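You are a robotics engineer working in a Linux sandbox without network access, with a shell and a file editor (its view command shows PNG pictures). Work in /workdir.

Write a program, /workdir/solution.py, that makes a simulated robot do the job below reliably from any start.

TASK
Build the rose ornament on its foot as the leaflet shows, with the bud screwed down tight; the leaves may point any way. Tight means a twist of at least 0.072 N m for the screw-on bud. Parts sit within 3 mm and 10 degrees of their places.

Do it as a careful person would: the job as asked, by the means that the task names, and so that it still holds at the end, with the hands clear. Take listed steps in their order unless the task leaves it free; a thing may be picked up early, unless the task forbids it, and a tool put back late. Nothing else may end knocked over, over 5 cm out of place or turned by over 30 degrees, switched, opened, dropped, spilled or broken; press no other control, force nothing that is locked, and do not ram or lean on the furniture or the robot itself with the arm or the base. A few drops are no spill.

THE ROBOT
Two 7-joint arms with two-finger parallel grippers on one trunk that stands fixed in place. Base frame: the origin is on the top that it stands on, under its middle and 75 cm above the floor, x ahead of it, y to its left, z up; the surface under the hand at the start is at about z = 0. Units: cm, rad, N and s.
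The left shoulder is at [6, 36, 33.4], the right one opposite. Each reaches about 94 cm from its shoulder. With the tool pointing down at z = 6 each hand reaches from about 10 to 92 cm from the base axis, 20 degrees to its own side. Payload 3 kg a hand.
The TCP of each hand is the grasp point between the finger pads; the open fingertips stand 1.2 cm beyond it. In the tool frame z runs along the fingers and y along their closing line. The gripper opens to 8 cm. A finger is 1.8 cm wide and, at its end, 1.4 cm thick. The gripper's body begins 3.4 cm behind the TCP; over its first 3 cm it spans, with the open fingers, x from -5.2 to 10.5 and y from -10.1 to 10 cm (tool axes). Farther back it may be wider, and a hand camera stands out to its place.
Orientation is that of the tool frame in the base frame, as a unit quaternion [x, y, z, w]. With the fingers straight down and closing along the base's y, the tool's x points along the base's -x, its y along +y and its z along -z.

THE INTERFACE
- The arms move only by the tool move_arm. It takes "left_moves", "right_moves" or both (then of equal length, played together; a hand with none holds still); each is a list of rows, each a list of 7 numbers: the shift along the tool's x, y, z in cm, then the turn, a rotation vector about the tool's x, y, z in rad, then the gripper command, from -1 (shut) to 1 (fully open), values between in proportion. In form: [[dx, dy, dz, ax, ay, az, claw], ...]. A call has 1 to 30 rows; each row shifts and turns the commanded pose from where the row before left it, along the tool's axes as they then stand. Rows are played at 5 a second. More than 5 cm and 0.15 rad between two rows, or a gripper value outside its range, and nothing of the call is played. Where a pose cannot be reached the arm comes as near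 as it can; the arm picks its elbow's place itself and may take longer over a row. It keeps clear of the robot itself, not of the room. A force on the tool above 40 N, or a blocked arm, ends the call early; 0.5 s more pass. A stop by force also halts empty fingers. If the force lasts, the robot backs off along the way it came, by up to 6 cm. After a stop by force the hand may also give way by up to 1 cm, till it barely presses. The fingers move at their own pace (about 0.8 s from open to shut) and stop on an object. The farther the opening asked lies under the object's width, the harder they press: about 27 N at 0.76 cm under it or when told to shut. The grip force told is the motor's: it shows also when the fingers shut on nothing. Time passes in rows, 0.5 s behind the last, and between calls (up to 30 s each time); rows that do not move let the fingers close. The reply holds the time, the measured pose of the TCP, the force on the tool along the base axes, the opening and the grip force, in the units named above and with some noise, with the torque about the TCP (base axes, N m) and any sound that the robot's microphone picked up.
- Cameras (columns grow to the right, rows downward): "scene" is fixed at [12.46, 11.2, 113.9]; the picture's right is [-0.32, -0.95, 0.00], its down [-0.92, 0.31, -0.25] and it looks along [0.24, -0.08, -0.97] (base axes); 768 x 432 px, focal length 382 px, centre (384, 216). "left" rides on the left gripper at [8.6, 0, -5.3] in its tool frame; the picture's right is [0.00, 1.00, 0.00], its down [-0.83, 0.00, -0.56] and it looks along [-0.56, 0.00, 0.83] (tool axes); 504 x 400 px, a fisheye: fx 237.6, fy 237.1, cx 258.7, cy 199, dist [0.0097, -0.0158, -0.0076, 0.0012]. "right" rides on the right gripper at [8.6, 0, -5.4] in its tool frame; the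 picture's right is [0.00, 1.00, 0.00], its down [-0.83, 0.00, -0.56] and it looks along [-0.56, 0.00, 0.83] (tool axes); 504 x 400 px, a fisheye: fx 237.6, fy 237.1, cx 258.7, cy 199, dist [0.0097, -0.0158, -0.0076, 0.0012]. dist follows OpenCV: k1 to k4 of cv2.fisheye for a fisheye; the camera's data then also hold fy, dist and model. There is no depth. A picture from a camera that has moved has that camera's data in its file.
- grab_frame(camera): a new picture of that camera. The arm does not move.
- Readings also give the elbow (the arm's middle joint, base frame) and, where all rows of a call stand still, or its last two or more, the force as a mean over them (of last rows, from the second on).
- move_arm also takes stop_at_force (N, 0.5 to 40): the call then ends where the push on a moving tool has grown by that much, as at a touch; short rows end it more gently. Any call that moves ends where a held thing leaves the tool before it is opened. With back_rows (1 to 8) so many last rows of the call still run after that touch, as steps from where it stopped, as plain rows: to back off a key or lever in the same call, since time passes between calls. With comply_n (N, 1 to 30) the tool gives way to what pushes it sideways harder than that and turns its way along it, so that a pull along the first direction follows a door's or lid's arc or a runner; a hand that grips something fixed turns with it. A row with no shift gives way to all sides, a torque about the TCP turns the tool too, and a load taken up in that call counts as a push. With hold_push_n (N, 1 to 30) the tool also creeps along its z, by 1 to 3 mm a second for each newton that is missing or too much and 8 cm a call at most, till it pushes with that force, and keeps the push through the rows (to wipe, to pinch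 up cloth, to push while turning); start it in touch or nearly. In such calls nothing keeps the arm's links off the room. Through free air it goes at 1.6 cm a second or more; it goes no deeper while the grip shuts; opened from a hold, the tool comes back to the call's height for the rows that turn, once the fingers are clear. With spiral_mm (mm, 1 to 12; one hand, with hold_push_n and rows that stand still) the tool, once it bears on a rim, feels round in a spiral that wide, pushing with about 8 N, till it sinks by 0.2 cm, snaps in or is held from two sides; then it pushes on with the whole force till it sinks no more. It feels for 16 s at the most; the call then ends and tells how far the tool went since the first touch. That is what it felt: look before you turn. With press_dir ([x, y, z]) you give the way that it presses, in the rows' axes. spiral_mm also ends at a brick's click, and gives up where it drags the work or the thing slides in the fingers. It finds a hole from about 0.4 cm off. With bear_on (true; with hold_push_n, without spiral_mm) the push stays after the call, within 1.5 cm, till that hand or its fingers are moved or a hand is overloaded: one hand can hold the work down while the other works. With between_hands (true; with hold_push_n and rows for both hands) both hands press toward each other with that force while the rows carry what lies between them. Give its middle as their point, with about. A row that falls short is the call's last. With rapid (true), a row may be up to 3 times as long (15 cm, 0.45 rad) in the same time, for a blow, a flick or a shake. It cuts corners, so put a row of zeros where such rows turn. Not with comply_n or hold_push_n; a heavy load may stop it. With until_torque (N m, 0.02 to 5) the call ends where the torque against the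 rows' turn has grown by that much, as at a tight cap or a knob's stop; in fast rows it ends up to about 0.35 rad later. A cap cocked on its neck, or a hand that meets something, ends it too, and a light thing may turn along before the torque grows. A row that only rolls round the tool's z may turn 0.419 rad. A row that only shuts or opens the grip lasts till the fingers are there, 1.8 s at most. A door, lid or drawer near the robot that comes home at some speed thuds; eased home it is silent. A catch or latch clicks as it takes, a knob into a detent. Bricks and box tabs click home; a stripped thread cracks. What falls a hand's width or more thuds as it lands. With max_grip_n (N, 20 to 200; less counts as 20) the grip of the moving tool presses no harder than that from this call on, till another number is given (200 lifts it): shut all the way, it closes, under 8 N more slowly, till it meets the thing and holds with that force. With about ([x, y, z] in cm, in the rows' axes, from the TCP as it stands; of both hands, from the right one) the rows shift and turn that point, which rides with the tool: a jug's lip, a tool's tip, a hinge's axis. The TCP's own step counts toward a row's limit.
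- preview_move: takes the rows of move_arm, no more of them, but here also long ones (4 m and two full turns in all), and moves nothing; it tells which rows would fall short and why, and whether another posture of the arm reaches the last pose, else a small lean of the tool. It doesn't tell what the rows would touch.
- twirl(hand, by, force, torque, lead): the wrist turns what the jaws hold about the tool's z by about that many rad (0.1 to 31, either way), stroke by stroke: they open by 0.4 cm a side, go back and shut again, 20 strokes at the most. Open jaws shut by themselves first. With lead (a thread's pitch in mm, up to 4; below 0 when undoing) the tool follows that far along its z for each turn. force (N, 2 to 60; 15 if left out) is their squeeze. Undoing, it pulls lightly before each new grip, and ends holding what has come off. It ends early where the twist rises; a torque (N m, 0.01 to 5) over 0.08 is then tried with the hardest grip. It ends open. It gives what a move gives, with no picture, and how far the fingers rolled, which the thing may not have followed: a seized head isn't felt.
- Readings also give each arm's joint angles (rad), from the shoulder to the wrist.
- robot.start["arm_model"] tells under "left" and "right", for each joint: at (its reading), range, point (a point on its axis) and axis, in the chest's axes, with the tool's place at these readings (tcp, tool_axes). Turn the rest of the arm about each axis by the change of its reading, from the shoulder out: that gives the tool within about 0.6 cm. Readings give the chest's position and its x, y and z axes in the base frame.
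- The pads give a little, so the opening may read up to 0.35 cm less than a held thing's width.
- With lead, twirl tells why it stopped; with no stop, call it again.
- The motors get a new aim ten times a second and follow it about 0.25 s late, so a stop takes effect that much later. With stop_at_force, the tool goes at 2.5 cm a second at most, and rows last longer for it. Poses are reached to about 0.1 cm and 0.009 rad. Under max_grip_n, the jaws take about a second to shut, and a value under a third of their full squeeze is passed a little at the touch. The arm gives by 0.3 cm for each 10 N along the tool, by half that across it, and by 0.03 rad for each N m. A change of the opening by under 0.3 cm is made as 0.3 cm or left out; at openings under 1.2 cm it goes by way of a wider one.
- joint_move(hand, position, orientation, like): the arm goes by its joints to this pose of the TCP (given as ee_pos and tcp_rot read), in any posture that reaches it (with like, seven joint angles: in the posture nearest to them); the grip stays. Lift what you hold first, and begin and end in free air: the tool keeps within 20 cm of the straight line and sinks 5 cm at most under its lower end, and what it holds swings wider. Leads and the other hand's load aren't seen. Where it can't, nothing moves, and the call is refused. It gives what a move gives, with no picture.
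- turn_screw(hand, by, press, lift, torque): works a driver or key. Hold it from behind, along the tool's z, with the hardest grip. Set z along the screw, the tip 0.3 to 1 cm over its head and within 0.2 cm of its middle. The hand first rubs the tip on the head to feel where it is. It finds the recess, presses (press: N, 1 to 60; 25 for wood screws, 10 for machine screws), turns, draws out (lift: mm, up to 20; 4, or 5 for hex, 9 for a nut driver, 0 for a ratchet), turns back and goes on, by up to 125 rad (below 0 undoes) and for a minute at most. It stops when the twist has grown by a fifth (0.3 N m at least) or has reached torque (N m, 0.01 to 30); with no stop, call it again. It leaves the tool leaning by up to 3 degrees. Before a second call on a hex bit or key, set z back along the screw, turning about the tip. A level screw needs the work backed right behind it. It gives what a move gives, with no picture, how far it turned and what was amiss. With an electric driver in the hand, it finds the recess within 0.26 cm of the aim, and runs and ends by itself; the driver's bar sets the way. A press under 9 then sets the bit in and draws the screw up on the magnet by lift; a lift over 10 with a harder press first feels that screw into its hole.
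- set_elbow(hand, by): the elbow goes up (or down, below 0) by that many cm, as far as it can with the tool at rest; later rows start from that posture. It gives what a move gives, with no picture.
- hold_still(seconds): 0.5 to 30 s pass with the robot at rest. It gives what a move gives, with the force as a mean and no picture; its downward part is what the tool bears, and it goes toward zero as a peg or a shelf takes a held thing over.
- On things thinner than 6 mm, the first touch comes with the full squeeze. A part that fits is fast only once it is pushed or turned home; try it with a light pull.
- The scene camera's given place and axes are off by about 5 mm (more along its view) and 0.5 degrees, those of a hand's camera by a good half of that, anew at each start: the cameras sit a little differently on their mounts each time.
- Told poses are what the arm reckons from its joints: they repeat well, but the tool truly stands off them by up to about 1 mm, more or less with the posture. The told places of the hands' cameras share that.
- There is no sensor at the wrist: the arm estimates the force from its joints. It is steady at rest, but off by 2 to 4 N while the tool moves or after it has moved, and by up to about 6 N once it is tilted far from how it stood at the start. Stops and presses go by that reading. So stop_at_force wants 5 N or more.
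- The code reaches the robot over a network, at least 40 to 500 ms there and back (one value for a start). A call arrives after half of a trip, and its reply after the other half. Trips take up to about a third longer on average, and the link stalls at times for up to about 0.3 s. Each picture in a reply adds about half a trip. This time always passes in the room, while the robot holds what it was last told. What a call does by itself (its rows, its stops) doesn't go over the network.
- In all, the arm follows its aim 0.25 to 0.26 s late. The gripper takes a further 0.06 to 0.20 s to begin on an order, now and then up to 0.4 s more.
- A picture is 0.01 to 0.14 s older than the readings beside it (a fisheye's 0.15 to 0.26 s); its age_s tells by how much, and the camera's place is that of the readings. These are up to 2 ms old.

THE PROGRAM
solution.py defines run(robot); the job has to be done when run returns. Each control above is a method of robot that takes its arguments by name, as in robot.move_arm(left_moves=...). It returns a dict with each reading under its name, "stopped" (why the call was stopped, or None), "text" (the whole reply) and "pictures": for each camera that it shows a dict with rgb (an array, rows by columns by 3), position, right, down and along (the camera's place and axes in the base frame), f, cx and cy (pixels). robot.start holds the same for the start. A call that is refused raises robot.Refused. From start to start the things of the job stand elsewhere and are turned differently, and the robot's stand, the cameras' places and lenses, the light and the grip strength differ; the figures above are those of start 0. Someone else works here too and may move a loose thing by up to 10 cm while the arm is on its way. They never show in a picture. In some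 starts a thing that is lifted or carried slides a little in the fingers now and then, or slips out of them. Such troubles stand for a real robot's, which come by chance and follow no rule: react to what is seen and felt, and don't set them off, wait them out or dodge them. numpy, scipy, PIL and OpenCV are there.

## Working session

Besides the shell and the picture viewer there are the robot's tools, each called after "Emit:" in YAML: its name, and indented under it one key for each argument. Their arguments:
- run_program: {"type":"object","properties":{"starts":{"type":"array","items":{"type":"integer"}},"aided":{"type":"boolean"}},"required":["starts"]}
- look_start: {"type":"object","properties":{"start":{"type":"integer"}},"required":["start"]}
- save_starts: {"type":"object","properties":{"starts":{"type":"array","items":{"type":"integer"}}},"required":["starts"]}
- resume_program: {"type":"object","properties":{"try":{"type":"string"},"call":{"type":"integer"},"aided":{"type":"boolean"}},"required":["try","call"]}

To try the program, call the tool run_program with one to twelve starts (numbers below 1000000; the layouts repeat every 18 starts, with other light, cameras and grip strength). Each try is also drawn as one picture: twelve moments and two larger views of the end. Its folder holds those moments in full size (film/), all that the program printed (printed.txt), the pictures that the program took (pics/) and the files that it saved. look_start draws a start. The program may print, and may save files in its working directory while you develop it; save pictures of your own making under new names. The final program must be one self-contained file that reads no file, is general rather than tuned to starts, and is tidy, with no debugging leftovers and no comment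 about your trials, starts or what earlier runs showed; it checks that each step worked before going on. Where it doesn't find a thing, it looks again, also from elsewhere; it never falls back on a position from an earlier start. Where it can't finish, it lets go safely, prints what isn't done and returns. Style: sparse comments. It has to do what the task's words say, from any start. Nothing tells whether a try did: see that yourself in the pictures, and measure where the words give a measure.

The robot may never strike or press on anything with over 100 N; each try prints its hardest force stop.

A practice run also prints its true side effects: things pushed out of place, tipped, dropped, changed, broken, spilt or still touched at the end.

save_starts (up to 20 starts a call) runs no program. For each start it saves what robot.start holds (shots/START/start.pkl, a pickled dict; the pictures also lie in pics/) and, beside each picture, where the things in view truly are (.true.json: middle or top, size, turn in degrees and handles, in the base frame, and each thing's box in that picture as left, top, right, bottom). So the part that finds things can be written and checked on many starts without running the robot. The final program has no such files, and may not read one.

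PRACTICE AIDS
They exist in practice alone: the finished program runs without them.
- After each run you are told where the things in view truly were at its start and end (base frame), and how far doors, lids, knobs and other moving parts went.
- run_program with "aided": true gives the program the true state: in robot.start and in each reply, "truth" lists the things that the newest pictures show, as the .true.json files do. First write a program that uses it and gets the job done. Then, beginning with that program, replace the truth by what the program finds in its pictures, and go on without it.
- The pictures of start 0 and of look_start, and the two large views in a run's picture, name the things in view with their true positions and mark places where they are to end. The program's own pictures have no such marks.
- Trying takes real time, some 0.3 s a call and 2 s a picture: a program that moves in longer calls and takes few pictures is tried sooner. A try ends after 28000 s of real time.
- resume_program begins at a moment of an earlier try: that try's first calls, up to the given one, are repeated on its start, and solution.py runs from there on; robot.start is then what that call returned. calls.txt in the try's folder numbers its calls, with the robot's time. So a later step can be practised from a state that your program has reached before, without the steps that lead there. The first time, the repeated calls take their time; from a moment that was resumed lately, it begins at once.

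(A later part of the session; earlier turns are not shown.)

View /workdir/m0.png

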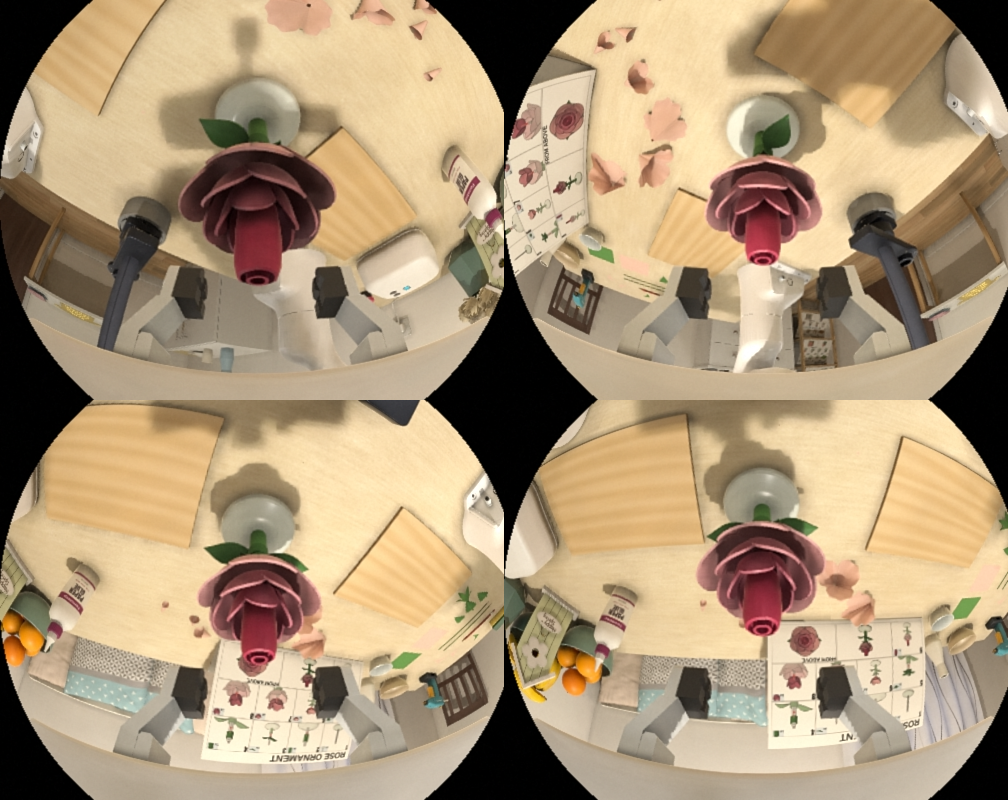

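View /workdir/m1.png

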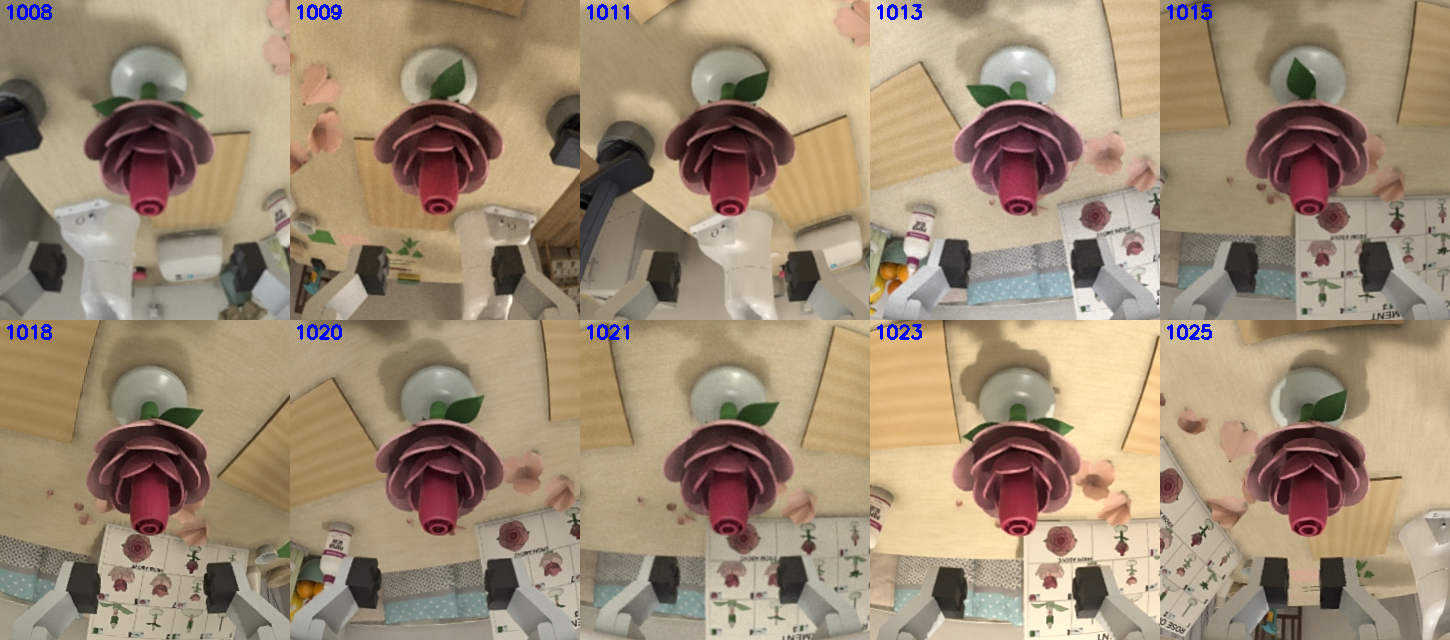

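Emit:
run_program:
  starts: [1010,1012,1014,1016,1017,1019,1022,1024,1027,1039]
  aided: false

```text
start 1010: the program ran to its end; ended at 1072 s after 460 calls; force stops 0; side effects: none; picture: runs/060_start1010/film.png
truly, at the start (base frame, cm): ornament foot middle [21.6, 0.0, 8.7], turned -44.0 degrees; long stem sleeve middle [23.8, 32.7, 2.9], turned 138.0 degrees; leaf collar middle [25.6, -20.4, 1.9], turned 2.0 degrees; short stem sleeve middle [25.1, -29.6, 2.2], turned -90.0 degrees; sepal star middle [19.8, 15.6, 1.7], turned 131.0 degrees; large petal cup middle [35.2, 37.0, 3.2], turned -22.0 degrees; medium petal cup middle [35.4, -37.4, 3.1], turned -163.0 degrees; small petal cup middle [38.3, 20.7, 2.4], turned -105.0 degrees; screw-on bud middle [27.2, -12.5, 2.0], turned 42.0 degrees; glue nozzle middle [48.0, -34.5, 16.9], turned to 120.0 degrees (shut 0.0, open 120.0); glue bottle collar middle [48.0, -34.5, 15.0], turned -128.0 degrees; glue bottle middle [48.0, -34.5, 7.8], turned -128.0 degrees; leaflet middle [66.8, 18.0, 13.3], turned -90.0 degrees; parts board middle [26.2, -28.9, 0.5], turned -90.0 degrees; bird house ornament middle [50.9, -60.7, 13.8], turned -144.0 degrees; oval sign middle [50.0, -59.5, 9.1], turned -144.0 degrees
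truly, at the end (base frame, cm): ornament foot middle [22.0, 0.2, 8.7], turned -59.0 degrees; long stem sleeve middle [22.1, 0.2, 4.8], turned -175.0 degrees; leaf collar middle [22.0, 0.3, 7.8], turned -83.0 degrees; large petal cup middle [21.9, 0.0, 15.0], turned 157.0 degrees; medium petal cup middle [22.0, 0.1, 16.1], turned 11.0 degrees; small petal cup middle [22.0, 0.3, 17.1], turned -61.0 degrees; screw-on bud middle [22.0, 0.2, 19.4], turned 13.0 degrees
truly, parts that move: glue nozzle turns from 0 (shut) to 120 (open) degrees: 120 at the start, 120 to 120 on the way, 120 at the end; thirty second key slides from 0 (shut) to 2 (open) mm: -0 at the start, -0 to -0 on the way, -0 at the end; sixty second key slides from 0 (shut) to 2 (open) mm: -0 at the start, -0 to -0 on the way, -0 at the end
The rose is built and its bud is tight.

start 1012: the program ran to its end; ended at 1713 s after 719 calls; force stops 0; side effects: none; picture: runs/060_start1012/film.png
truly, at the start (base frame, cm): ornament foot middle [29.3, 1.2, 8.7], turned -164.0 degrees; long stem sleeve middle [24.0, 40.9, 2.9], turned 23.0 degrees; leaf collar middle [21.9, -16.0, 1.9], turned 110.0 degrees; short stem sleeve middle [39.1, -23.8, 1.1], turned 81.0 degrees; sepal star middle [22.4, 19.2, 1.7], turned -85.0 degrees; large petal cup middle [34.8, 38.4, 3.2], turned -154.0 degrees; medium petal cup middle [31.2, -31.8, 3.1], turned -162.0 degrees; small petal cup middle [35.5, 19.4, 2.9], turned 116.0 degrees; screw-on bud middle [34.1, -14.3, 2.5], turned 114.0 degrees; glue nozzle middle [48.0, -34.5, 16.9], turned to 120.0 degrees (shut 0.0, open 120.0); glue bottle collar middle [48.0, -34.5, 15.0], turned -128.0 degrees; glue bottle middle [48.0, -34.5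, 7.8], turned -128.0 degrees; leaflet middle [66.8, 18.0, 13.3], turned -90.0 degrees; orange middle [64.7, -52.6, 10.6], turned -41.0 degrees; orange middle [67.4, -59.1, 16.4], turned -90.0 degrees; narrow two-petal cone middle [57.2, -6.8, 0.7], its own corners [[54.7, -7.4, 1.5], [54.6, -7.5, 0.9], [57.1, -9.5, 1.1], [58.5, -5.5, 0.4]], 100% lying open
truly, at the end (base frame, cm): ornament foot middle [29.7, 1.9, 8.7], turned -176.0 degrees; long stem sleeve middle [29.8, 1.9, 4.8], turned 55.0 degrees; leaf collar middle [29.7, 1.9, 7.8], turned -17.0 degrees; short stem sleeve middle [29.8, 1.9, 9.8], turned -23.0 degrees; sepal star middle [29.5, 1.5, 11.9], turned -35.0 degrees; large petal cup middle [29.8, 1.6, 15.0], turned -179.0 degrees; medium petal cup middle [29.9, 1.9, 16.1], turned 109.0 degrees; small petal cup middle [29.8, 1.8, 17.1], turned -179.0 degrees; screw-on bud middle [29.7, 1.9, 19.4], turned 38.0 degrees
truly, parts that move: glue nozzle turns from 0 (shut) to 120 (open) degrees: 120 at the start, 120 to 120 on the way, 120 at the end; thirty second key slides from 0 (shut) to 2 (open) mm: -0 at the start, -0 to -0 on the way, -0 at the end; sixty second key slides from 0 (shut) to 2 (open) mm: -0 at the start, -0 to -0 on the way, -0 at the end
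Trouble: the right hand did not get there: stopped in row 7 (right hand): the held thing left the tool; the commanded pose is now the measured one
Trouble: the small cup is not where it was seen
Trouble: there is no clear way for the left arm
The rose is built and its bud is tight.

start 1014: the program ran to its end; ended at 1209 s after 508 calls; force stops 0; side effects: none; picture: runs/060_start1014/film.png
truly, at the start (base frame, cm): ornament foot middle [22.9, -4.5, 8.7], turned 70.0 degrees; long stem sleeve middle [23.5, 25.3, 2.9], turned 69.0 degrees; leaf collar middle [20.9, -27.9, 1.9], turned 111.0 degrees; short stem sleeve middle [36.0, -16.9, 2.2], turned -137.0 degrees; sepal star middle [18.8, 15.1, 1.7], turned -42.0 degrees; large petal cup middle [22.4, 42.0, 3.2], turned -46.0 degrees; medium petal cup middle [38.7, -36.5, 2.6], turned -21.0 degrees; small petal cup middle [30.0, 13.4, 2.9], turned 70.0 degrees; screw-on bud middle [30.8, -25.6, 2.5], turned 106.0 degrees; glue nozzle middle [48.0, -34.5, 16.9], turned to 120.0 degrees (shut 0.0, open 120.0); glue bottle collar middle [48.0, -34.5, 15.0], turned -128.0 degrees; glue bottle middle [48.0, -34.5, 7.8], turned -128.0 degrees; thirty second key middle [20.7, -55.9, 9.9], slid to -0.0 (shut 0.0, open 0.2); narrow two-petal cone middle [57.2, -6.8, 0.7], its own corners [[54.7, -7.4, 1.5], [54.6, -7.5, 0.9], [57.1, -9.5, 1.1], [58.5, -5.5, 0.4]], 100% lying open; wide two-petal cone middle [49.6, -3.6, 1.1], its own corners [[46.6, -2.8, 2.3], [48.6, -6.3, 0.1], [49.7, -7.0, 1.5], [51.4, -2.1, 0.4]], 47% lying open; nail lamp middle [24.9, -56.4, 5.0], turned -90.0 degrees
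truly, at the end (base frame, cm): ornament foot middle [22.9, -4.6, 8.7], turned 61.0 degrees; long stem sleeve middle [22.9, -4.6, 4.8], turned 49.0 degrees; leaf collar middle [22.9, -4.6, 7.8], turned 85.0 degrees; large petal cup middle [22.7, -4.5, 15.0], turned 58.0 degrees; medium petal cup middle [23.0, -4.5, 16.1], turned 129.0 degrees; small petal cup middle [22.9, -4.7, 17.1], turned 59.0 degrees; screw-on bud middle [22.9, -4.6, 19.4], turned -114.0 degrees
truly, parts that move: glue nozzle turns from 0 (shut) to 120 (open) degrees: 120 at the start, 120 to 120 on the way, 120 at the end; thirty second key slides from 0 (shut) to 2 (open) mm: -0 at the start, -0 to -0 on the way, -0 at the end; sixty second key slides from 0 (shut) to 2 (open) mm: -0 at the start, -0 to -0 on the way, -0 at the end
Trouble: the bud has been moved
The rose is built and its bud is tight.

start 1016: the program ran to its end; ended at 1129 s after 496 calls; force stops 0; side effects: none; picture: runs/060_start1016/film.png
truly, at the start (base frame, cm): ornament foot middle [30.4, -2.3, 8.7], turned 43.0 degrees; long stem sleeve middle [22.9, 38.0, 2.9], turned 131.0 degrees; leaf collar middle [26.2, -15.4, 1.9], turned 18.0 degrees; short stem sleeve middle [20.0, -25.7, 2.2], turned 38.0 degrees; sepal star middle [20.7, 20.7, 1.7], turned -99.0 degrees; large petal cup middle [34.4, 39.3, 3.2], turned -159.0 degrees; medium petal cup middle [34.8, -36.9, 3.1], turned -138.0 degrees; small petal cup middle [32.6, 14.9, 2.5], turned -2.0 degrees; screw-on bud middle [33.4, -25.1, 2.5], turned -64.0 degrees; glue nozzle middle [48.0, -34.5, 16.9], turned to 120.0 degrees (shut 0.0, open 120.0); glue bottle collar middle [48.0, -34.5, 15.0], turned -128.0 degrees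; bird house ornament middle [50.9, -60.7, 13.8], turned -144.0 degrees; glue bottle middle [48.0, -34.5, 7.8], turned -128.0 degrees; oval sign middle [50.0, -59.5, 9.1], turned -144.0 degrees; orange middle [64.7, -52.6, 10.6], turned -41.0 degrees; orange middle [67.4, -59.1, 16.4], turned -90.0 degrees
truly, at the end (base frame, cm): ornament foot middle [31.0, -2.3, 8.7], turned 33.0 degrees; long stem sleeve middle [31.0, -2.3, 4.8], turned -148.0 degrees; leaf collar middle [30.9, -2.3, 7.8], turned 45.0 degrees; short stem sleeve middle [31.0, -2.3, 9.8], turned 55.0 degrees; sepal star middle [30.7, -2.5, 11.9], turned -41.0 degrees; large petal cup middle [31.2, -2.3, 15.0], turned -114.0 degrees; medium petal cup middle [31.1, -2.2, 16.1], turned 102.0 degrees; small petal cup middle [30.9, -2.2, 17.1], turned 29.0 degrees; screw-on bud middle [31.0, -2.3, 19.4], turned -157.0 degrees
truly, parts that move: glue nozzle turns from 0 (shut) to 120 (open) degrees: 120 at the start, 120 to 120 on the way, 120 at the end; thirty second key slides from 0 (shut) to 2 (open) mm: -0 at the start, -0 to -0 on the way, -0 at the end; sixty second key slides from 0 (shut) to 2 (open) mm: -0 at the start, -0 to -0 on the way, -0 at the end
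Trouble: the bud lies the other way round
The rose is built and its bud is tight.

start 1017: the program ran to its end; ended at 1119 s after 513 calls; force stops 0; side effects: none; picture: runs/060_start1017/film.png
truly, at the start (base frame, cm): ornament foot middle [28.2, 2.9, 8.7], turned -162.0 degrees; long stem sleeve middle [19.8, 23.0, 2.9], turned -85.0 degrees; leaf collar middle [22.1, -13.5, 1.9], turned 90.0 degrees; short stem sleeve middle [35.7, -25.5, 2.2], turned -32.0 degrees; sepal star middle [22.0, 16.3, 1.7], turned -75.0 degrees; large petal cup middle [30.2, 37.6, 3.2], turned -68.0 degrees; medium petal cup middle [33.8, -38.7, 3.1], turned -81.0 degrees; small petal cup middle [30.5, 24.6, 2.9], turned 2.0 degrees; screw-on bud middle [23.5, -27.6, 2.5], turned 15.0 degrees; glue nozzle middle [48.0, -34.5, 16.9], turned to 120.0 degrees (shut 0.0, open 120.0); glue bottle collar middle [48.0, -34.5, 15.0], turned -128.0 degrees; leaflet middle [66.4, 17.1, 13.3], turned -90.0 degrees; glue bottle middle [48.0, -34.5, 7.8], turned -128.0 degrees; narrow two-petal cone middle [57.2, -6.8, 0.7], its own corners [[54.7, -7.4, 1.5], [54.6, -7.5, 0.9], [57.1, -9.5, 1.1], [58.5, -5.5, 0.4]], 100% lying open; wide two-petal cone middle [49.6, -3.6, 1.1], its own corners [[46.6, -2.8, 2.3], [48.6, -6.3, 0.1], [49.7, -7.0, 1.5], [51.4, -2.1, 0.4]], 47% lying open; one-petal cone middle [54.1, -10.0, 0.6], its own corners [[52.4, -8.9, 1.3], [52.3, -11.1, 1.1], [55.7, -10.3, 0.2], [55.7, -9.9, 0.2]], 84% lying open
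truly, at the end (base frame, cm): ornament foot middle [28.8, 2.5, 8.7], turned -174.0 degrees; long stem sleeve middle [28.9, 2.5, 4.8], turned -108.0 degrees; leaf collar middle [28.9, 2.5, 7.8], turned 26.0 degrees; large petal cup middle [29.0, 2.5, 15.0], turned -104.0 degrees; medium petal cup middle [29.0, 2.6, 16.1], turned 111.0 degrees; small petal cup middle [28.7, 2.5, 17.1], turned 39.0 degrees; screw-on bud middle [28.8, 2.5, 19.4], turned -135.0 degrees
truly, parts that move: glue nozzle turns from 0 (shut) to 120 (open) degrees: 120 at the start, 120 to 120 on the way, 120 at the end; thirty second key slides from 0 (shut) to 2 (open) mm: -0 at the start, -0 to -0 on the way, -0 at the end; sixty second key slides from 0 (shut) to 2 (open) mm: -0 at the start, -0 to -0 on the way, -0 at the end
The rose is built and its bud is tight.

start 1019: the program ran to its end; ended at 1179 s after 513 calls; force stops 0; side effects: none; picture: runs/060_start1019/film.png
truly, at the start (base frame, cm): ornament foot middle [26.9, -3.4, 8.7], turned -119.0 degrees; long stem sleeve middle [28.6, 14.6, 2.9], turned 149.0 degrees; leaf collar middle [23.2, -18.5, 1.9], turned 166.0 degrees; short stem sleeve middle [18.9, -28.5, 2.2], turned -136.0 degrees; sepal star middle [21.0, 13.0, 1.6], turned -175.0 degrees; large petal cup middle [34.7, 31.3, 3.2], turned 119.0 degrees; medium petal cup middle [38.3, -28.0, 2.7], turned 176.0 degrees; small petal cup middle [34.9, 11.5, 2.4], turned 75.0 degrees; screw-on bud middle [39.5, -17.6, 1.5], turned -14.0 degrees; glue nozzle middle [48.0, -34.5, 16.9], turned to 120.0 degrees (shut 0.0, open 120.0); glue bottle collar middle [48.0, -34.5, 15.0], turned -128.0 degrees; leaflet middle [66.8,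 18.0, 13.3], turned -90.0 degrees; wide two-petal cone middle [49.6, -3.6, 1.1], its own corners [[46.6, -2.8, 2.3], [48.6, -6.3, 0.1], [49.7, -7.0, 1.5], [51.4, -2.1, 0.4]], 47% lying open; narrow two-petal cone middle [57.2, -6.8, 0.7], its own corners [[54.7, -7.4, 1.5], [54.6, -7.5, 0.9], [57.1, -9.5, 1.1], [58.5, -5.5, 0.4]], 100% lying open; narrow three-petal cone middle [42.9, 1.4, 2.7], its own corners [[40.3, 4.3, 0.2], [41.7, -2.4, 0.2], [45.4, -1.4, 0.2], [46.0, 4.1, 0.1]], 67% lying open; one-petal cone middle [54.1, -10.0, 0.6], its own corners [[52.4, -8.9, 1.3], [52.3, -11.1, 1.1], [55.7, -10.3, 0.2], [55.7, -9.9, 0.2]], 84% lying open
truly, at the end (base frame, cm): ornament foot middle [27.5, -2.9, 8.7], turned -135.0 degrees; leaf collar middle [27.5, -2.9, 7.8], turned 153.0 degrees; short stem sleeve middle [27.5, -3.0, 9.8], turned -157.0 degrees; sepal star middle [27.7, -2.6, 11.9], turned 153.0 degrees; large petal cup middle [27.4, -3.1, 15.0], turned 151.0 degrees; medium petal cup middle [27.4, -3.0, 16.1], turned -65.0 degrees; small petal cup middle [27.4, -2.9, 17.1], turned 7.0 degrees; screw-on bud middle [27.5, -2.9, 19.4], turned 93.0 degrees
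truly, parts that move: glue nozzle turns from 0 (shut) to 120 (open) degrees: 120 at the start, 120 to 120 on the way, 120 at the end; thirty second key slides from 0 (shut) to 2 (open) mm: -0 at the start, -0 to -0 on the way, -0 at the end; sixty second key slides from 0 (shut) to 2 (open) mm: -0 at the start, -0 to -0 on the way, -0 at the end
The rose is built and its bud is tight.

start 1022: the program ran to its end; ended at 1138 s after 510 calls; force stops 0; side effects: none; picture: runs/060_start1022/film.png
truly, at the start (base frame, cm): ornament foot middle [26.7, -1.2, 8.7], turned 122.0 degrees; leaf collar middle [21.7, -16.3, 1.9], turned -142.0 degrees; short stem sleeve middle [30.8, -13.8, 2.2], turned 153.0 degrees; large petal cup middle [22.4, 36.3, 3.2], turned -92.0 degrees; medium petal cup middle [25.7, -32.9, 3.1], turned -160.0 degrees; small petal cup middle [37.2, 19.5, 2.9], turned -128.0 degrees; screw-on bud middle [35.7, -30.9, 2.5], turned 122.0 degrees; glue nozzle middle [48.0, -34.5, 16.9], turned to 120.0 degrees (shut 0.0, open 120.0); glue bottle collar middle [48.0, -34.5, 15.0], turned -128.0 degrees; bird house ornament middle [50.9, -60.7, 13.8], turned -144.0 degrees; wide two-petal cone middle [49.6, -3.6, 1.1], its own corners [[46.6, -2.8, 2.3], [48.6, -6.3, 0.1], [49.7, -7.0, 1.5], [51.4, -2.1, 0.4]], 47% lying open; narrow two-petal cone middle [57.2, -6.9, 0.7], its own corners [[54.7, -7.4, 1.5], [54.6, -7.5, 0.9], [57.1, -9.5, 1.1], [58.5, -5.5, 0.4]], 100% lying open; narrow three-petal cone middle [42.9, 1.4, 2.7], its own corners [[40.3, 4.3, 0.2], [41.7, -2.4, 0.2], [45.4, -1.4, 0.2], [46.0, 4.1, 0.1]], 67% lying open; leaflet middle [66.8, 18.0, 13.3], turned -90.0 degrees; one-petal cone middle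 [54.0, -10.1, 0.6], its own corners [[52.4, -8.9, 1.3], [52.3, -11.1, 1.1], [55.7, -10.3, 0.2], [55.7, -9.9, 0.2]], 84% lying open; oval sign middle [50.0, -59.5, 9.1], turned -144.0 degrees
truly, at the end (base frame, cm): ornament foot middle [26.9, -0.7, 8.7], turned 112.0 degrees; long stem sleeve middle [26.9, -0.7, 4.8], turned 4.0 degrees; leaf collar middle [26.9, -0.7, 7.8], turned -177.0 degrees; short stem sleeve middle [26.9, -0.7, 9.8], turned 118.0 degrees; sepal star middle [26.7, -1.0, 11.9], turned -34.0 degrees; large petal cup middle [27.0, -0.5, 15.0], turned -35.0 degrees; medium petal cup middle [27.0, -0.6, 16.1], turned 110.0 degrees; small petal cup middle [27.0, -0.7, 17.1], turned -106.0 degrees; screw-on bud middle [26.9, -0.7, 19.4], turned -42.0 degrees
truly, parts that move: glue nozzle turns from 0 (shut) to 120 (open) degrees: 120 at the start, 120 to 120 on the way, 120 at the end; thirty second key slides from 0 (shut) to 2 (open) mm: -0 at the start, -0 to -0 on the way, -0 at the end; sixty second key slides from 0 (shut) to 2 (open) mm: -0 at the start, -0 to -0 on the way, -0 at the end
The rose is built and its bud is tight.

start 1024: the program ran to its end; ended at 1166 s after 532 calls; force stops 0; side effects: none; picture: runs/060_start1024/film.png
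truly, at the start (base frame, cm): ornament foot middle [21.4, -1.8, 8.7], turned -160.0 degrees; long stem sleeve middle [19.7, 22.1, 2.9], turned -93.0 degrees; leaf collar middle [29.7, -19.4, 1.9], turned 5.0 degrees; short stem sleeve middle [28.8, -28.9, 2.2], turned -55.0 degrees; sepal star middle [19.3, 14.3, 1.7], turned 32.0 degrees; large petal cup middle [38.5, 31.7, 2.8], turned 142.0 degrees; medium petal cup middle [34.8, -37.8, 3.1], turned 122.0 degrees; small petal cup middle [31.4, 18.1, 2.9], turned -108.0 degrees; screw-on bud middle [31.0, -2.0, 1.6], turned 73.0 degrees; bird house ornament middle [50.9, -60.7, 13.8], turned -144.0 degrees; glue nozzle middle [48.0, -34.5, 16.9], turned to 120.0 degrees (shut 0.0, open 120.0); glue bottle collar middle [48.0, -34.5, 15.0], turned -128.0 degrees; oval sign middle [50.0, -59.5, 9.1], turned -144.0 degrees; orange middle [64.7, -52.6, 10.6], turned -41.0 degrees; orange middle [67.4, -59.1, 16.4], turned -90.0 degrees; glue bottle middle [48.0, -34.5, 7.8], turned -128.0 degrees
truly, at the end (base frame, cm): ornament foot middle [21.0, -2.3, 8.7], turned -172.0 degrees; long stem sleeve middle [21.0, -2.3, 4.8], turned -104.0 degrees; leaf collar middle [20.9, -2.3, 7.8], turned -50.0 degrees; short stem sleeve middle [21.0, -2.2, 9.8], turned -60.0 degrees; sepal star middle [20.8, -2.6, 11.9], turned -29.0 degrees; large petal cup middle [21.1, -2.1, 15.0], turned -29.0 degrees; medium petal cup middle [21.0, -2.4, 16.1], turned -29.0 degrees; small petal cup middle [20.9, -2.3, 17.1], turned 43.0 degrees; screw-on bud middle [21.0, -2.3, 19.4], turned 175.0 degrees
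truly, parts that move: glue nozzle turns from 0 (shut) to 120 (open) degrees: 120 at the start, 120 to 120 on the way, 120 at the end; thirty second key slides from 0 (shut) to 2 (open) mm: -0 at the start, -0 to -0 on the way, -0 at the end; sixty second key slides from 0 (shut) to 2 (open) mm: -0 at the start, -0 to -0 on the way, -0 at the end
Trouble: the small cup is not where it was seen
The rose is built and its bud is tight.

start 1027: the program ran to its end; ended at 1972 s after 903 calls; force stops 0; side effects: none; picture: runs/060_start1027/film.png
truly, at the start (base frame, cm): ornament foot middle [23.7, -1.8, 8.7], turned -3.0 degrees; long stem sleeve middle [19.1, 26.2, 2.9], turned -174.0 degrees; leaf collar middle [21.0, -31.9, 1.9], turned -81.0 degrees; short stem sleeve middle [18.9, -43.3, 2.2], turned -10.0 degrees; sepal star middle [21.1, 13.6, 1.7], turned -59.0 degrees; large petal cup middle [30.9, 34.0, 3.2], turned -125.0 degrees; medium petal cup middle [35.5, -36.1, 3.1], turned 170.0 degrees; small petal cup middle [33.4, 12.5, 2.9], turned 130.0 degrees; screw-on bud middle [27.3, -16.6, 2.5], turned -75.0 degrees; glue nozzle middle [48.0, -34.5, 16.9], turned to 120.0 degrees (shut 0.0, open 120.0); glue bottle collar middle [48.0, -34.5, 15.0], turned -128.0 degrees; bird house ornament middle [50.9, -60.7, 13.8], turned -144.0 degrees; glue bottle middle [48.0, -34.5, 7.8], turned -128.0 degrees; oval sign middle [50.0, -59.5, 9.1], turned -144.0 degrees; nail lamp middle [24.9, -56.4, 5.0], turned -90.0 degrees; orange middle [64.7, -52.6, 10.6], turned -41.0 degrees
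truly, at the end (base frame, cm): ornament foot middle [23.6, -1.3, 8.7], turned -14.0 degrees; long stem sleeve middle [23.7, -1.4, 4.8], turned -177.0 degrees; leaf collar middle [23.6, -1.3, 7.8], turned -98.0 degrees; short stem sleeve middle [23.7, -1.3, 9.8], turned -116.0 degrees; sepal star middle [23.2, -1.3, 11.9], turned -87.0 degrees; large petal cup middle [23.4, -1.2, 15.0], turned 56.0 degrees; medium petal cup middle [23.8, -1.4, 16.1], turned 58.0 degrees; small petal cup middle [23.6, -1.4, 17.1], turned 129.0 degrees; screw-on bud middle [23.6, -1.3, 19.4], turned 56.0 degrees
truly, parts that move: glue nozzle turns from 0 (shut) to 120 (open) degrees: 120 at the start, 120 to 120 on the way, 120 at the end; thirty second key slides from 0 (shut) to 2 (open) mm: -0 at the start, -0 to -0 on the way, -0 at the end; sixty second key slides from 0 (shut) to 2 (open) mm: -0 at the start, -0 to -0 on the way, -0 at the end
Trouble: the short sleeve has been moved
Trouble: the short sleeve is not where it was seen
Trouble: the right hand did not get there: stopped in row 5 (right hand): the held thing left the tool; the commanded pose is now the measured one
Trouble: the left hand did not get there: stopped in row 3 (left hand): the held thing left the tool; the commanded pose is now the measured one
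The rose is built and its bud is tight.

start 1039: the program ran to its end; ended at 1862 s after 711 calls; force stops 1, the hardest at 40 N; side effects: none; picture: runs/060_start1039/film.png
truly, at the start (base frame, cm): ornament foot middle [29.5, 2.2, 8.7], turned -112.0 degrees; long stem sleeve middle [34.1, 29.1, 2.9], turned -64.0 degrees; leaf collar middle [20.9, -26.7, 1.9], turned 0.0 degrees; short stem sleeve middle [22.6, -42.9, 2.2], turned -35.0 degrees; sepal star middle [22.7, 19.4, 1.7], turned -84.0 degrees; large petal cup middle [32.7, 39.1, 3.2], turned 72.0 degrees; medium petal cup middle [25.2, -14.4, 3.1], turned -79.0 degrees; small petal cup middle [35.7, 18.9, 2.9], turned -68.0 degrees; screw-on bud middle [44.3, -15.1, 1.6], turned -169.0 degrees; glue nozzle middle [48.0, -34.5, 16.9], turned to 120.0 degrees (shut 0.0, open 120.0); glue bottle collar middle [48.0, -34.5, 15.0], turned -128.0 degrees; glue bottle middle [48.0, -34.5, 7.8], turned -128.0 degrees; leaflet middle [66.8, 18.0, 13.3], turned -90.0 degrees; orange middle [64.6, -52.6, 10.6], turned -41.0 degrees; orange middle [67.4, -59.1, 16.4], turned -90.0 degrees; orange middle [72.0, -57.7, 10.1], turned -91.0 degrees
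truly, at the end (base frame, cm): ornament foot middle [30.1, -2.8, 8.7], turned -136.0 degrees; long stem sleeve middle [30.0, -2.8, 4.8], turned -63.0 degrees; leaf collar middle [30.1, -2.8, 7.8], turned -47.0 degrees; short stem sleeve middle [30.0, -2.8, 9.8], turned -43.0 degrees; sepal star middle [30.1, -3.2, 11.9], turned 9.0 degrees; large petal cup middle [30.0, -2.6, 15.0], turned 4.0 degrees; medium petal cup middle [30.1, -2.9, 16.1], turned 4.0 degrees; small petal cup middle [30.0, -2.7, 17.1], turned 5.0 degrees; screw-on bud middle [30.1, -2.8, 19.4], turned -41.0 degrees
truly, parts that move: glue nozzle turns from 0 (shut) to 120 (open) degrees: 120 at the start, 120 to 120 on the way, 120 at the end; thirty second key slides from 0 (shut) to 2 (open) mm: -0 at the start, -0 to -0 on the way, -0 at the end; sixty second key slides from 0 (shut) to 2 (open) mm: -0 at the start, -0 to -0 on the way, -0 at the end
Trouble: the foot is not where it was seen
Trouble: the right arm was stopped: stopped (right hand): the force on the tool passed its limit at 40 N (the readings are from after the stop); the commanded pose is now the measured one
The rose is built and its bud is tight.
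```

View /workdir/runs/060_start1039/film.png

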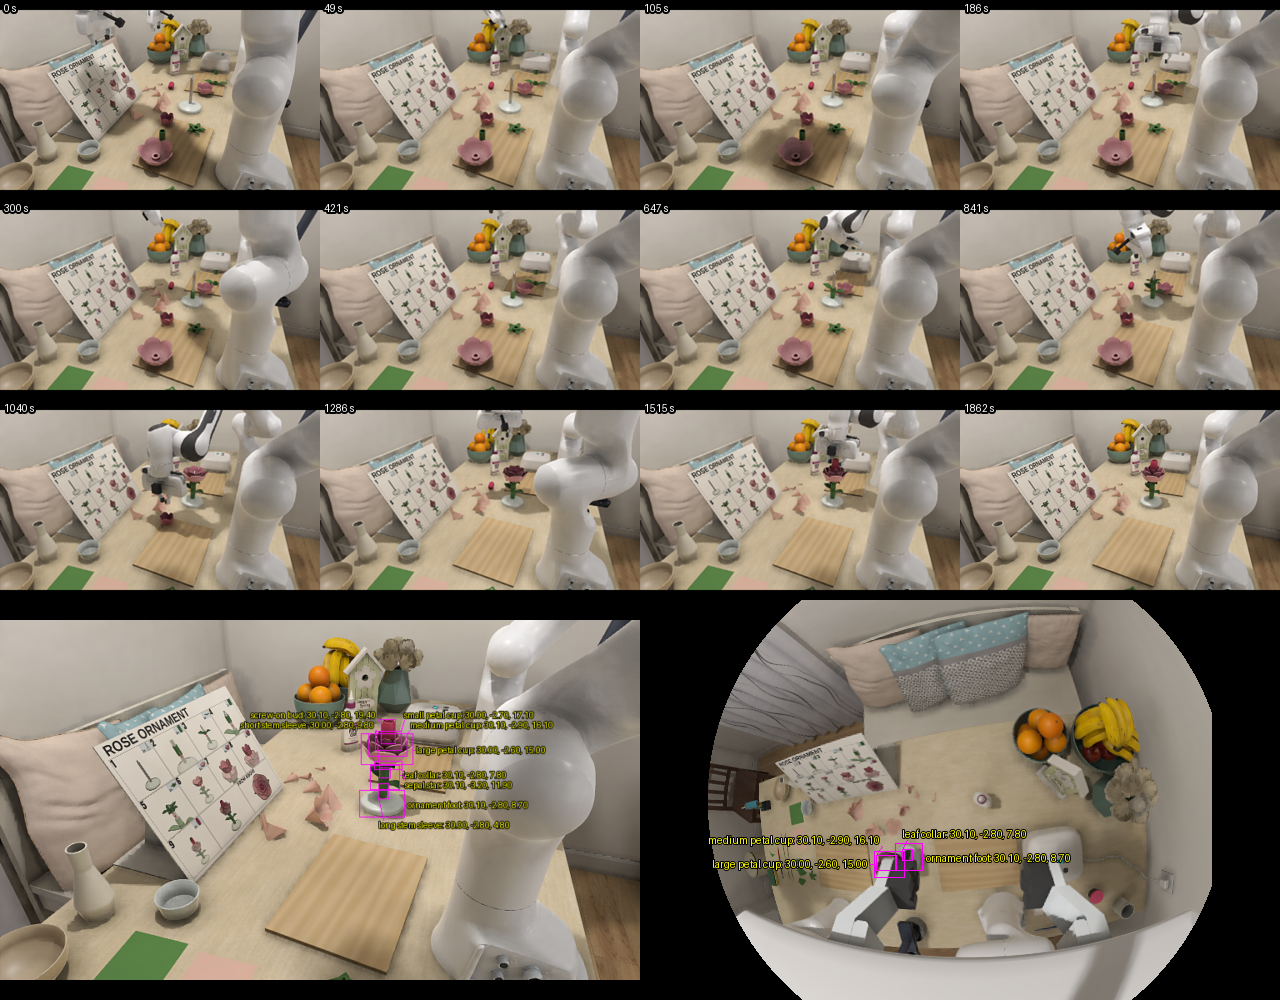

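```bash
cd /workdir; cat runs/060_start1039/printed.txt; grep -v -E "^[0-9]+ [0-9.]+ s (move_arm|hold_still|grab_frame|joint_move)$" runs/060_start1039/calls.txt | head -30; ls runs/060_start1039/film; sed -n 354,568p lib.py
```

```text
Trouble: the foot is not where it was seen
Trouble: the right arm was stopped: stopped (right hand): the force on the tool passed its limit at 40 N (the readings are from after the stop); the commanded pose is now the measured one
The rose is built and its bud is tight.
629 1515.2 s twirl
630 1578.0 s twirl
631 1651.0 s twirl
632 1679.7 s twirl
00_0s.png
01_49s.png
02_105s.png
03_186s.png
04_300s.png
05_421s.png
06_647s.png
07_841s.png
08_1040s.png
09_1286s.png
10_1515s.png
11_1862s.png
class Trouble(Exception):
    """A step did not go as planned."""


class Rig:
    """The robot's two arms: readings, plain moves, and planned travel among what has been seen."""

    def __init__(self, robot):
        self.robot = robot
        self.reading = robot.start
        self.arms = {hand: Arm(robot.start, hand) for hand in HANDS}
        self.claw = dict.fromkeys(HANDS, 1.0)
        self.load = dict.fromkeys(HANDS)
        self.table_tint = dict.fromkeys(HANDS)
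        self.camera = {hand: inv(self.tool(hand)) @ told_pose(robot.start["pictures"][hand]) for hand in HANDS}
        self.first_view = {hand: self.view(hand, robot.start) for hand in HANDS}
        self.obstacles = cKDTree([[0, 0, -50]])
        self.unreached = {hand: [] for hand in HANDS}

    def tool(self, hand):
        return pose(Rotation.from_quat(self.reading[hand + "_tcp_rot"]).as_matrix(), self.reading[hand + "_ee_pos"])

    def joints(self, hand):
        return np.array(self.reading[hand + "_joint angles"])

    def opening(self, hand):
        return self.reading[hand + "_grip_width"]

    def view(self, hand, reply):
        return View(reply["pictures"][hand], self.tool(hand), self.opening(hand), self.camera[hand], self.table_tint[hand])

    def pause(self):
        self.reading = self.robot.hold_still(seconds=0.5)

    def look(self, hand):
        self.pause()
        return self.view(hand, self.robot.grab_frame(camera=hand))

    def calibrate(self, hand, views):
        """Learns the camera's mount and the table's colour from views with open fingers."""
        places = lattice((14, 56), (-54, 54), (0, 1), 1).reshape(-1, 3)
        self.table_tint[hand] = commonest(np.concatenate(
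            [sample(tints(view.rgb), view.project(places[view.sees(places, 0.5)])) for view in views]))
        mount = mount_from_pads(views)
        self.camera[hand] = self.camera[hand] @ mount
        for view in views:
            view.T, view.table_tint = view.T @ mount, self.table_tint[hand]

    def play(self, hand, rows, **options):
        rows = [[float(v) for v in row] for row in rows]
        for i in range(0, len(rows), 30):
            self.reading = self.robot.move_arm(**{hand + "_moves": rows[i:i + 30]}, **options)
            if self.reading["stopped"]:
                return False
        return True

    def rows(self, hand, way, step):
        here, rows = self.tool(hand), []
        for goal in way:
            far, turn = gap(here, goal)
            n = max(1, math.ceil(far / step), math.ceil(turn / min(0.14, 0.05 * step + 0.02)))
            poses = [blend(here, goal, i / n) for i in range(n + 1)]
            for a, b in zip(poses, poses[1:]):
                d = inv(a) @ b
                rows.append([*d[:3, 3], *rotvec(d[:3, :3]), self.claw[hand]])
            here = goal
        return rows

    def line(self, hand, *way, step=3.0, **options):
        """Straight through the given poses. True if the last one was reached."""
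        done = self.play(hand, self.rows(hand, way, step), **options)
        far, turn = gap(self.tool(hand), way[-1])
        return done and far < 0.5 and turn < 0.05

    def jaws(self, hand, opening, **options):
        self.claw[hand] = float(np.clip(opening / 4 - 1, -1, 1))
        self.play(hand, [[0] * 6 + [self.claw[hand]]], **options)
        return self.opening(hand)

    def roll(self, hand, angle):
        """Rolls the tool about its z until the wrist's last joint reads the angle."""
        arm = self.arms[hand]
        by = (angle - self.joints(hand)[6]) * (arm.axis[6] @ arm.tool[:3, 2])
        self.line(hand, *(self.tool(hand) @ pose(rot(share * by * Z)) for share in (0.33, 0.67, 1)))

    def clearance(self, hand, q, beside=None, near_work=False):
        """The least gap of each posture to the table, what stands on it, and the robot with its other arm beside."""
        arm, twin = self.arms[hand], self.arms[other(hand)]
        balls, radius, link = arm.balls(q), arm.radius, arm.link
        if self.load[hand] is not None and not near_work:
            load = self.load[hand]
            balls = np.concatenate([balls, apply(arm.tool_at(q), load)], 1)
            radius, link = np.append(radius, np.full(len(load), 1.0)), np.append(link, np.full(len(load), 7))

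        def between(a, ra, b, rb):
            return (np.linalg.norm(a[:, :, None] - b[:, None], axis=-1) - ra[:, None] - rb).min((1, 2))

        far, near, moving = link >= 6, link <= 2, link >= 2
        others = twin.balls(self.joints(other(hand)) if beside is None else beside)
        base, links, wrist = (-1.5, 1.5, 0) if near_work else (0.5, 4.2, 3)
        gaps = [between(balls[:, far], radius[far], balls[:, near], (radius + base * (link == 0))[near])]
        gaps.append(between(balls[:, moving], (radius + wrist * (link == 6))[moving],
                            others, twin.radius + np.where(twin.link == 0, base, links)))
        gaps.append(between(balls[:, moving], radius[moving], MAST[None], np.full(len(MAST), 5.0)))
        outer = (link >= 3) & (link < 8 - near_work)
        gaps.append((balls[:, outer, 2] - radius[outer]).min(1) - 1)
        gaps.append((self.obstacles.query(balls[:, outer], distance_upper_bound=15)[0] - radius[outer]).min(1))
        return np.min(gaps, 0)

    def working_room(self, hand, q):
        return self.clearance(hand, q, self.rest(other(hand)), near_work=True)

    def follow(self, hand, q, way):
        """The postures that the arm passes when it goes from q straight through the poses."""
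        arm, passed, good = self.arms[hand], [], np.ones(len(q), bool)
        for goals in way:
            q, found = arm.solve(goals, q, rounds=7, relax=False)
            good &= found
            passed.append(q)
        return np.stack(passed, 1), good

    def stops(self, hand, ends):
        """Postures by which a way between two others may lead, and what speaks against each."""
        arm, rng = self.arms[hand], np.random.default_rng(0)
        stops = [ends, [self.rest(hand, ends[:, 6].mean())]]
        for q, T in zip(ends, arm.tool_at(ends)):
            out = unit((T[:3, 3] - arm.shoulder) * [1, 1, 0])
            tries = np.array([shifted(T, max(4, z - T[2, 3]) * Z + r * out) for z in (20, 32, 42) for r in (-10, 0, 10)])
            stops.append(arm.solve(tries, np.tile(q, (len(tries), 1)), rounds=20, relax=False)[0])
        chance = [q + rng.normal(0, spread, (40, 7)) for q, spread in zip([*ends, ends.mean(0)], (0.2, 0.2, 0.5))]
        stops, chance = np.concatenate(stops), np.clip(np.concatenate(chance), arm.low + 0.1, arm.high - 0.1)
        return np.concatenate([stops, chance]), np.repeat([0.2, 1.0], [len(stops), len(chance)])

    def route(self, hand, goal, barred=()):
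        """The stops on a short and clear way to the posture, or None."""
        ends = np.array([self.joints(hand), goal])
        spare = self.clearance(hand, ends) - 0.3

        def clear(q):
            good = self.clearance(hand, q) >= np.minimum(1.5, (spare + 4 * joint_span(q[:, None], ends)).min(1))
            return np.all([good] + [joint_span(q, middle) > reach for middle, reach in barred], 0)

        def free(a, b):
            return clear(np.linspace(a, b, 3 + int(np.abs(b - a).max() / 0.06))).all()

        if free(*ends):
            return [goal]
        stops, cost = self.stops(hand, ends)
        good = clear(stops) | (np.arange(len(stops)) < 2)
        stops, checked = stops[good], set()
        lengths = joint_span(stops[:, None], stops) + cost[good]
        for _ in range(400):
            far, before = dijkstra(lengths, indices=0, return_predecessors=True)
            if not np.isfinite(far[1]):
                break
            way = [1]
            while way[0] != 0:
                way.insert(0, before[way[0]])
            for leg in set(zip(way, way[1:])) - checked:
                checked.add(leg)
                if not free(*stops[list(leg)]):
                    lengths[leg] = np.inf
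            if np.isfinite(lengths[way[:-1], way[1:]]).all():
                return stops[way[1:]]
        return None

    def rest(self, hand, roll=None):
        return np.array([0.0, -0.7, 0, 1.8, 0, 1.4, self.joints(hand)[6] if roll is None else roll])

    def swing(self, hand, q):
        T = self.arms[hand].tool_at(q)[0]
        self.reading = self.robot.joint_move(hand=hand, position=T[:3, 3].tolist(), like=q.tolist(),
                                             orientation=Rotation.from_matrix(T[:3, :3]).as_quat().tolist())
        if self.reading["stopped"]:
            raise Trouble("the %s arm was stopped: %s" % (hand, self.reading["stopped"]))

    def reach(self, hand, goal):
        """By the joints to a posture, on a way that is clear. False if there is none."""
        barred = []
        while len(barred) < 3 and (way := self.route(hand, goal, barred)) is not None:
            try:
                for stop in way:
                    here = self.joints(hand)
                    for q in np.linspace(here, stop, math.ceil(joint_span(here, stop) / 0.7 + 1e-6) + 1)[1:]:
                        self.swing(hand, q)
                return True
            except self.robot.Refused:
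                barred.append(((self.joints(hand) + q) / 2, 0.3 * joint_span(self.joints(hand), q)))
        self.unreached[hand].append(goal)
        return False

    def travel(self, hand, goal):
        if not self.reach(hand, goal):
            raise Trouble("there is no clear way for the %s arm" % hand)

    def resting(self, hand):
        return np.abs(self.joints(hand) - self.rest(hand)).max() < 0.25

    def use(self, hand):
        """Gives this hand the room: the other one goes to rest."""
        if not self.resting(other(hand)):
            self.travel(other(hand), self.rest(other(hand)))

    def aim(self, hand, target, eye, ahead):
        """The tool's pose with which its camera, at eye, has the target in the middle and the fingers ahead."""
        return pose(frame(np.subtract(target, eye), ahead), eye) @ inv(self.camera[hand])

    def effort(self, hand, q, least=0.5):
        """What speaks against each posture: strained joints, little room, a long way or none."""
        room = self.clearance(hand, q, self.rest(other(hand)))
        cost = self.arms[hand].strain(q) + 0.15 * joint_span(q, self.joints(hand)) + np.interp(room, (0, 3, 5.5), (1.5, 0.5, 0))
        cost += sum(4 * (joint_span(q, goal) < 0.3) for goal in self.unreached[hand])
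        return np.where(room > least, cost, np.inf)
```

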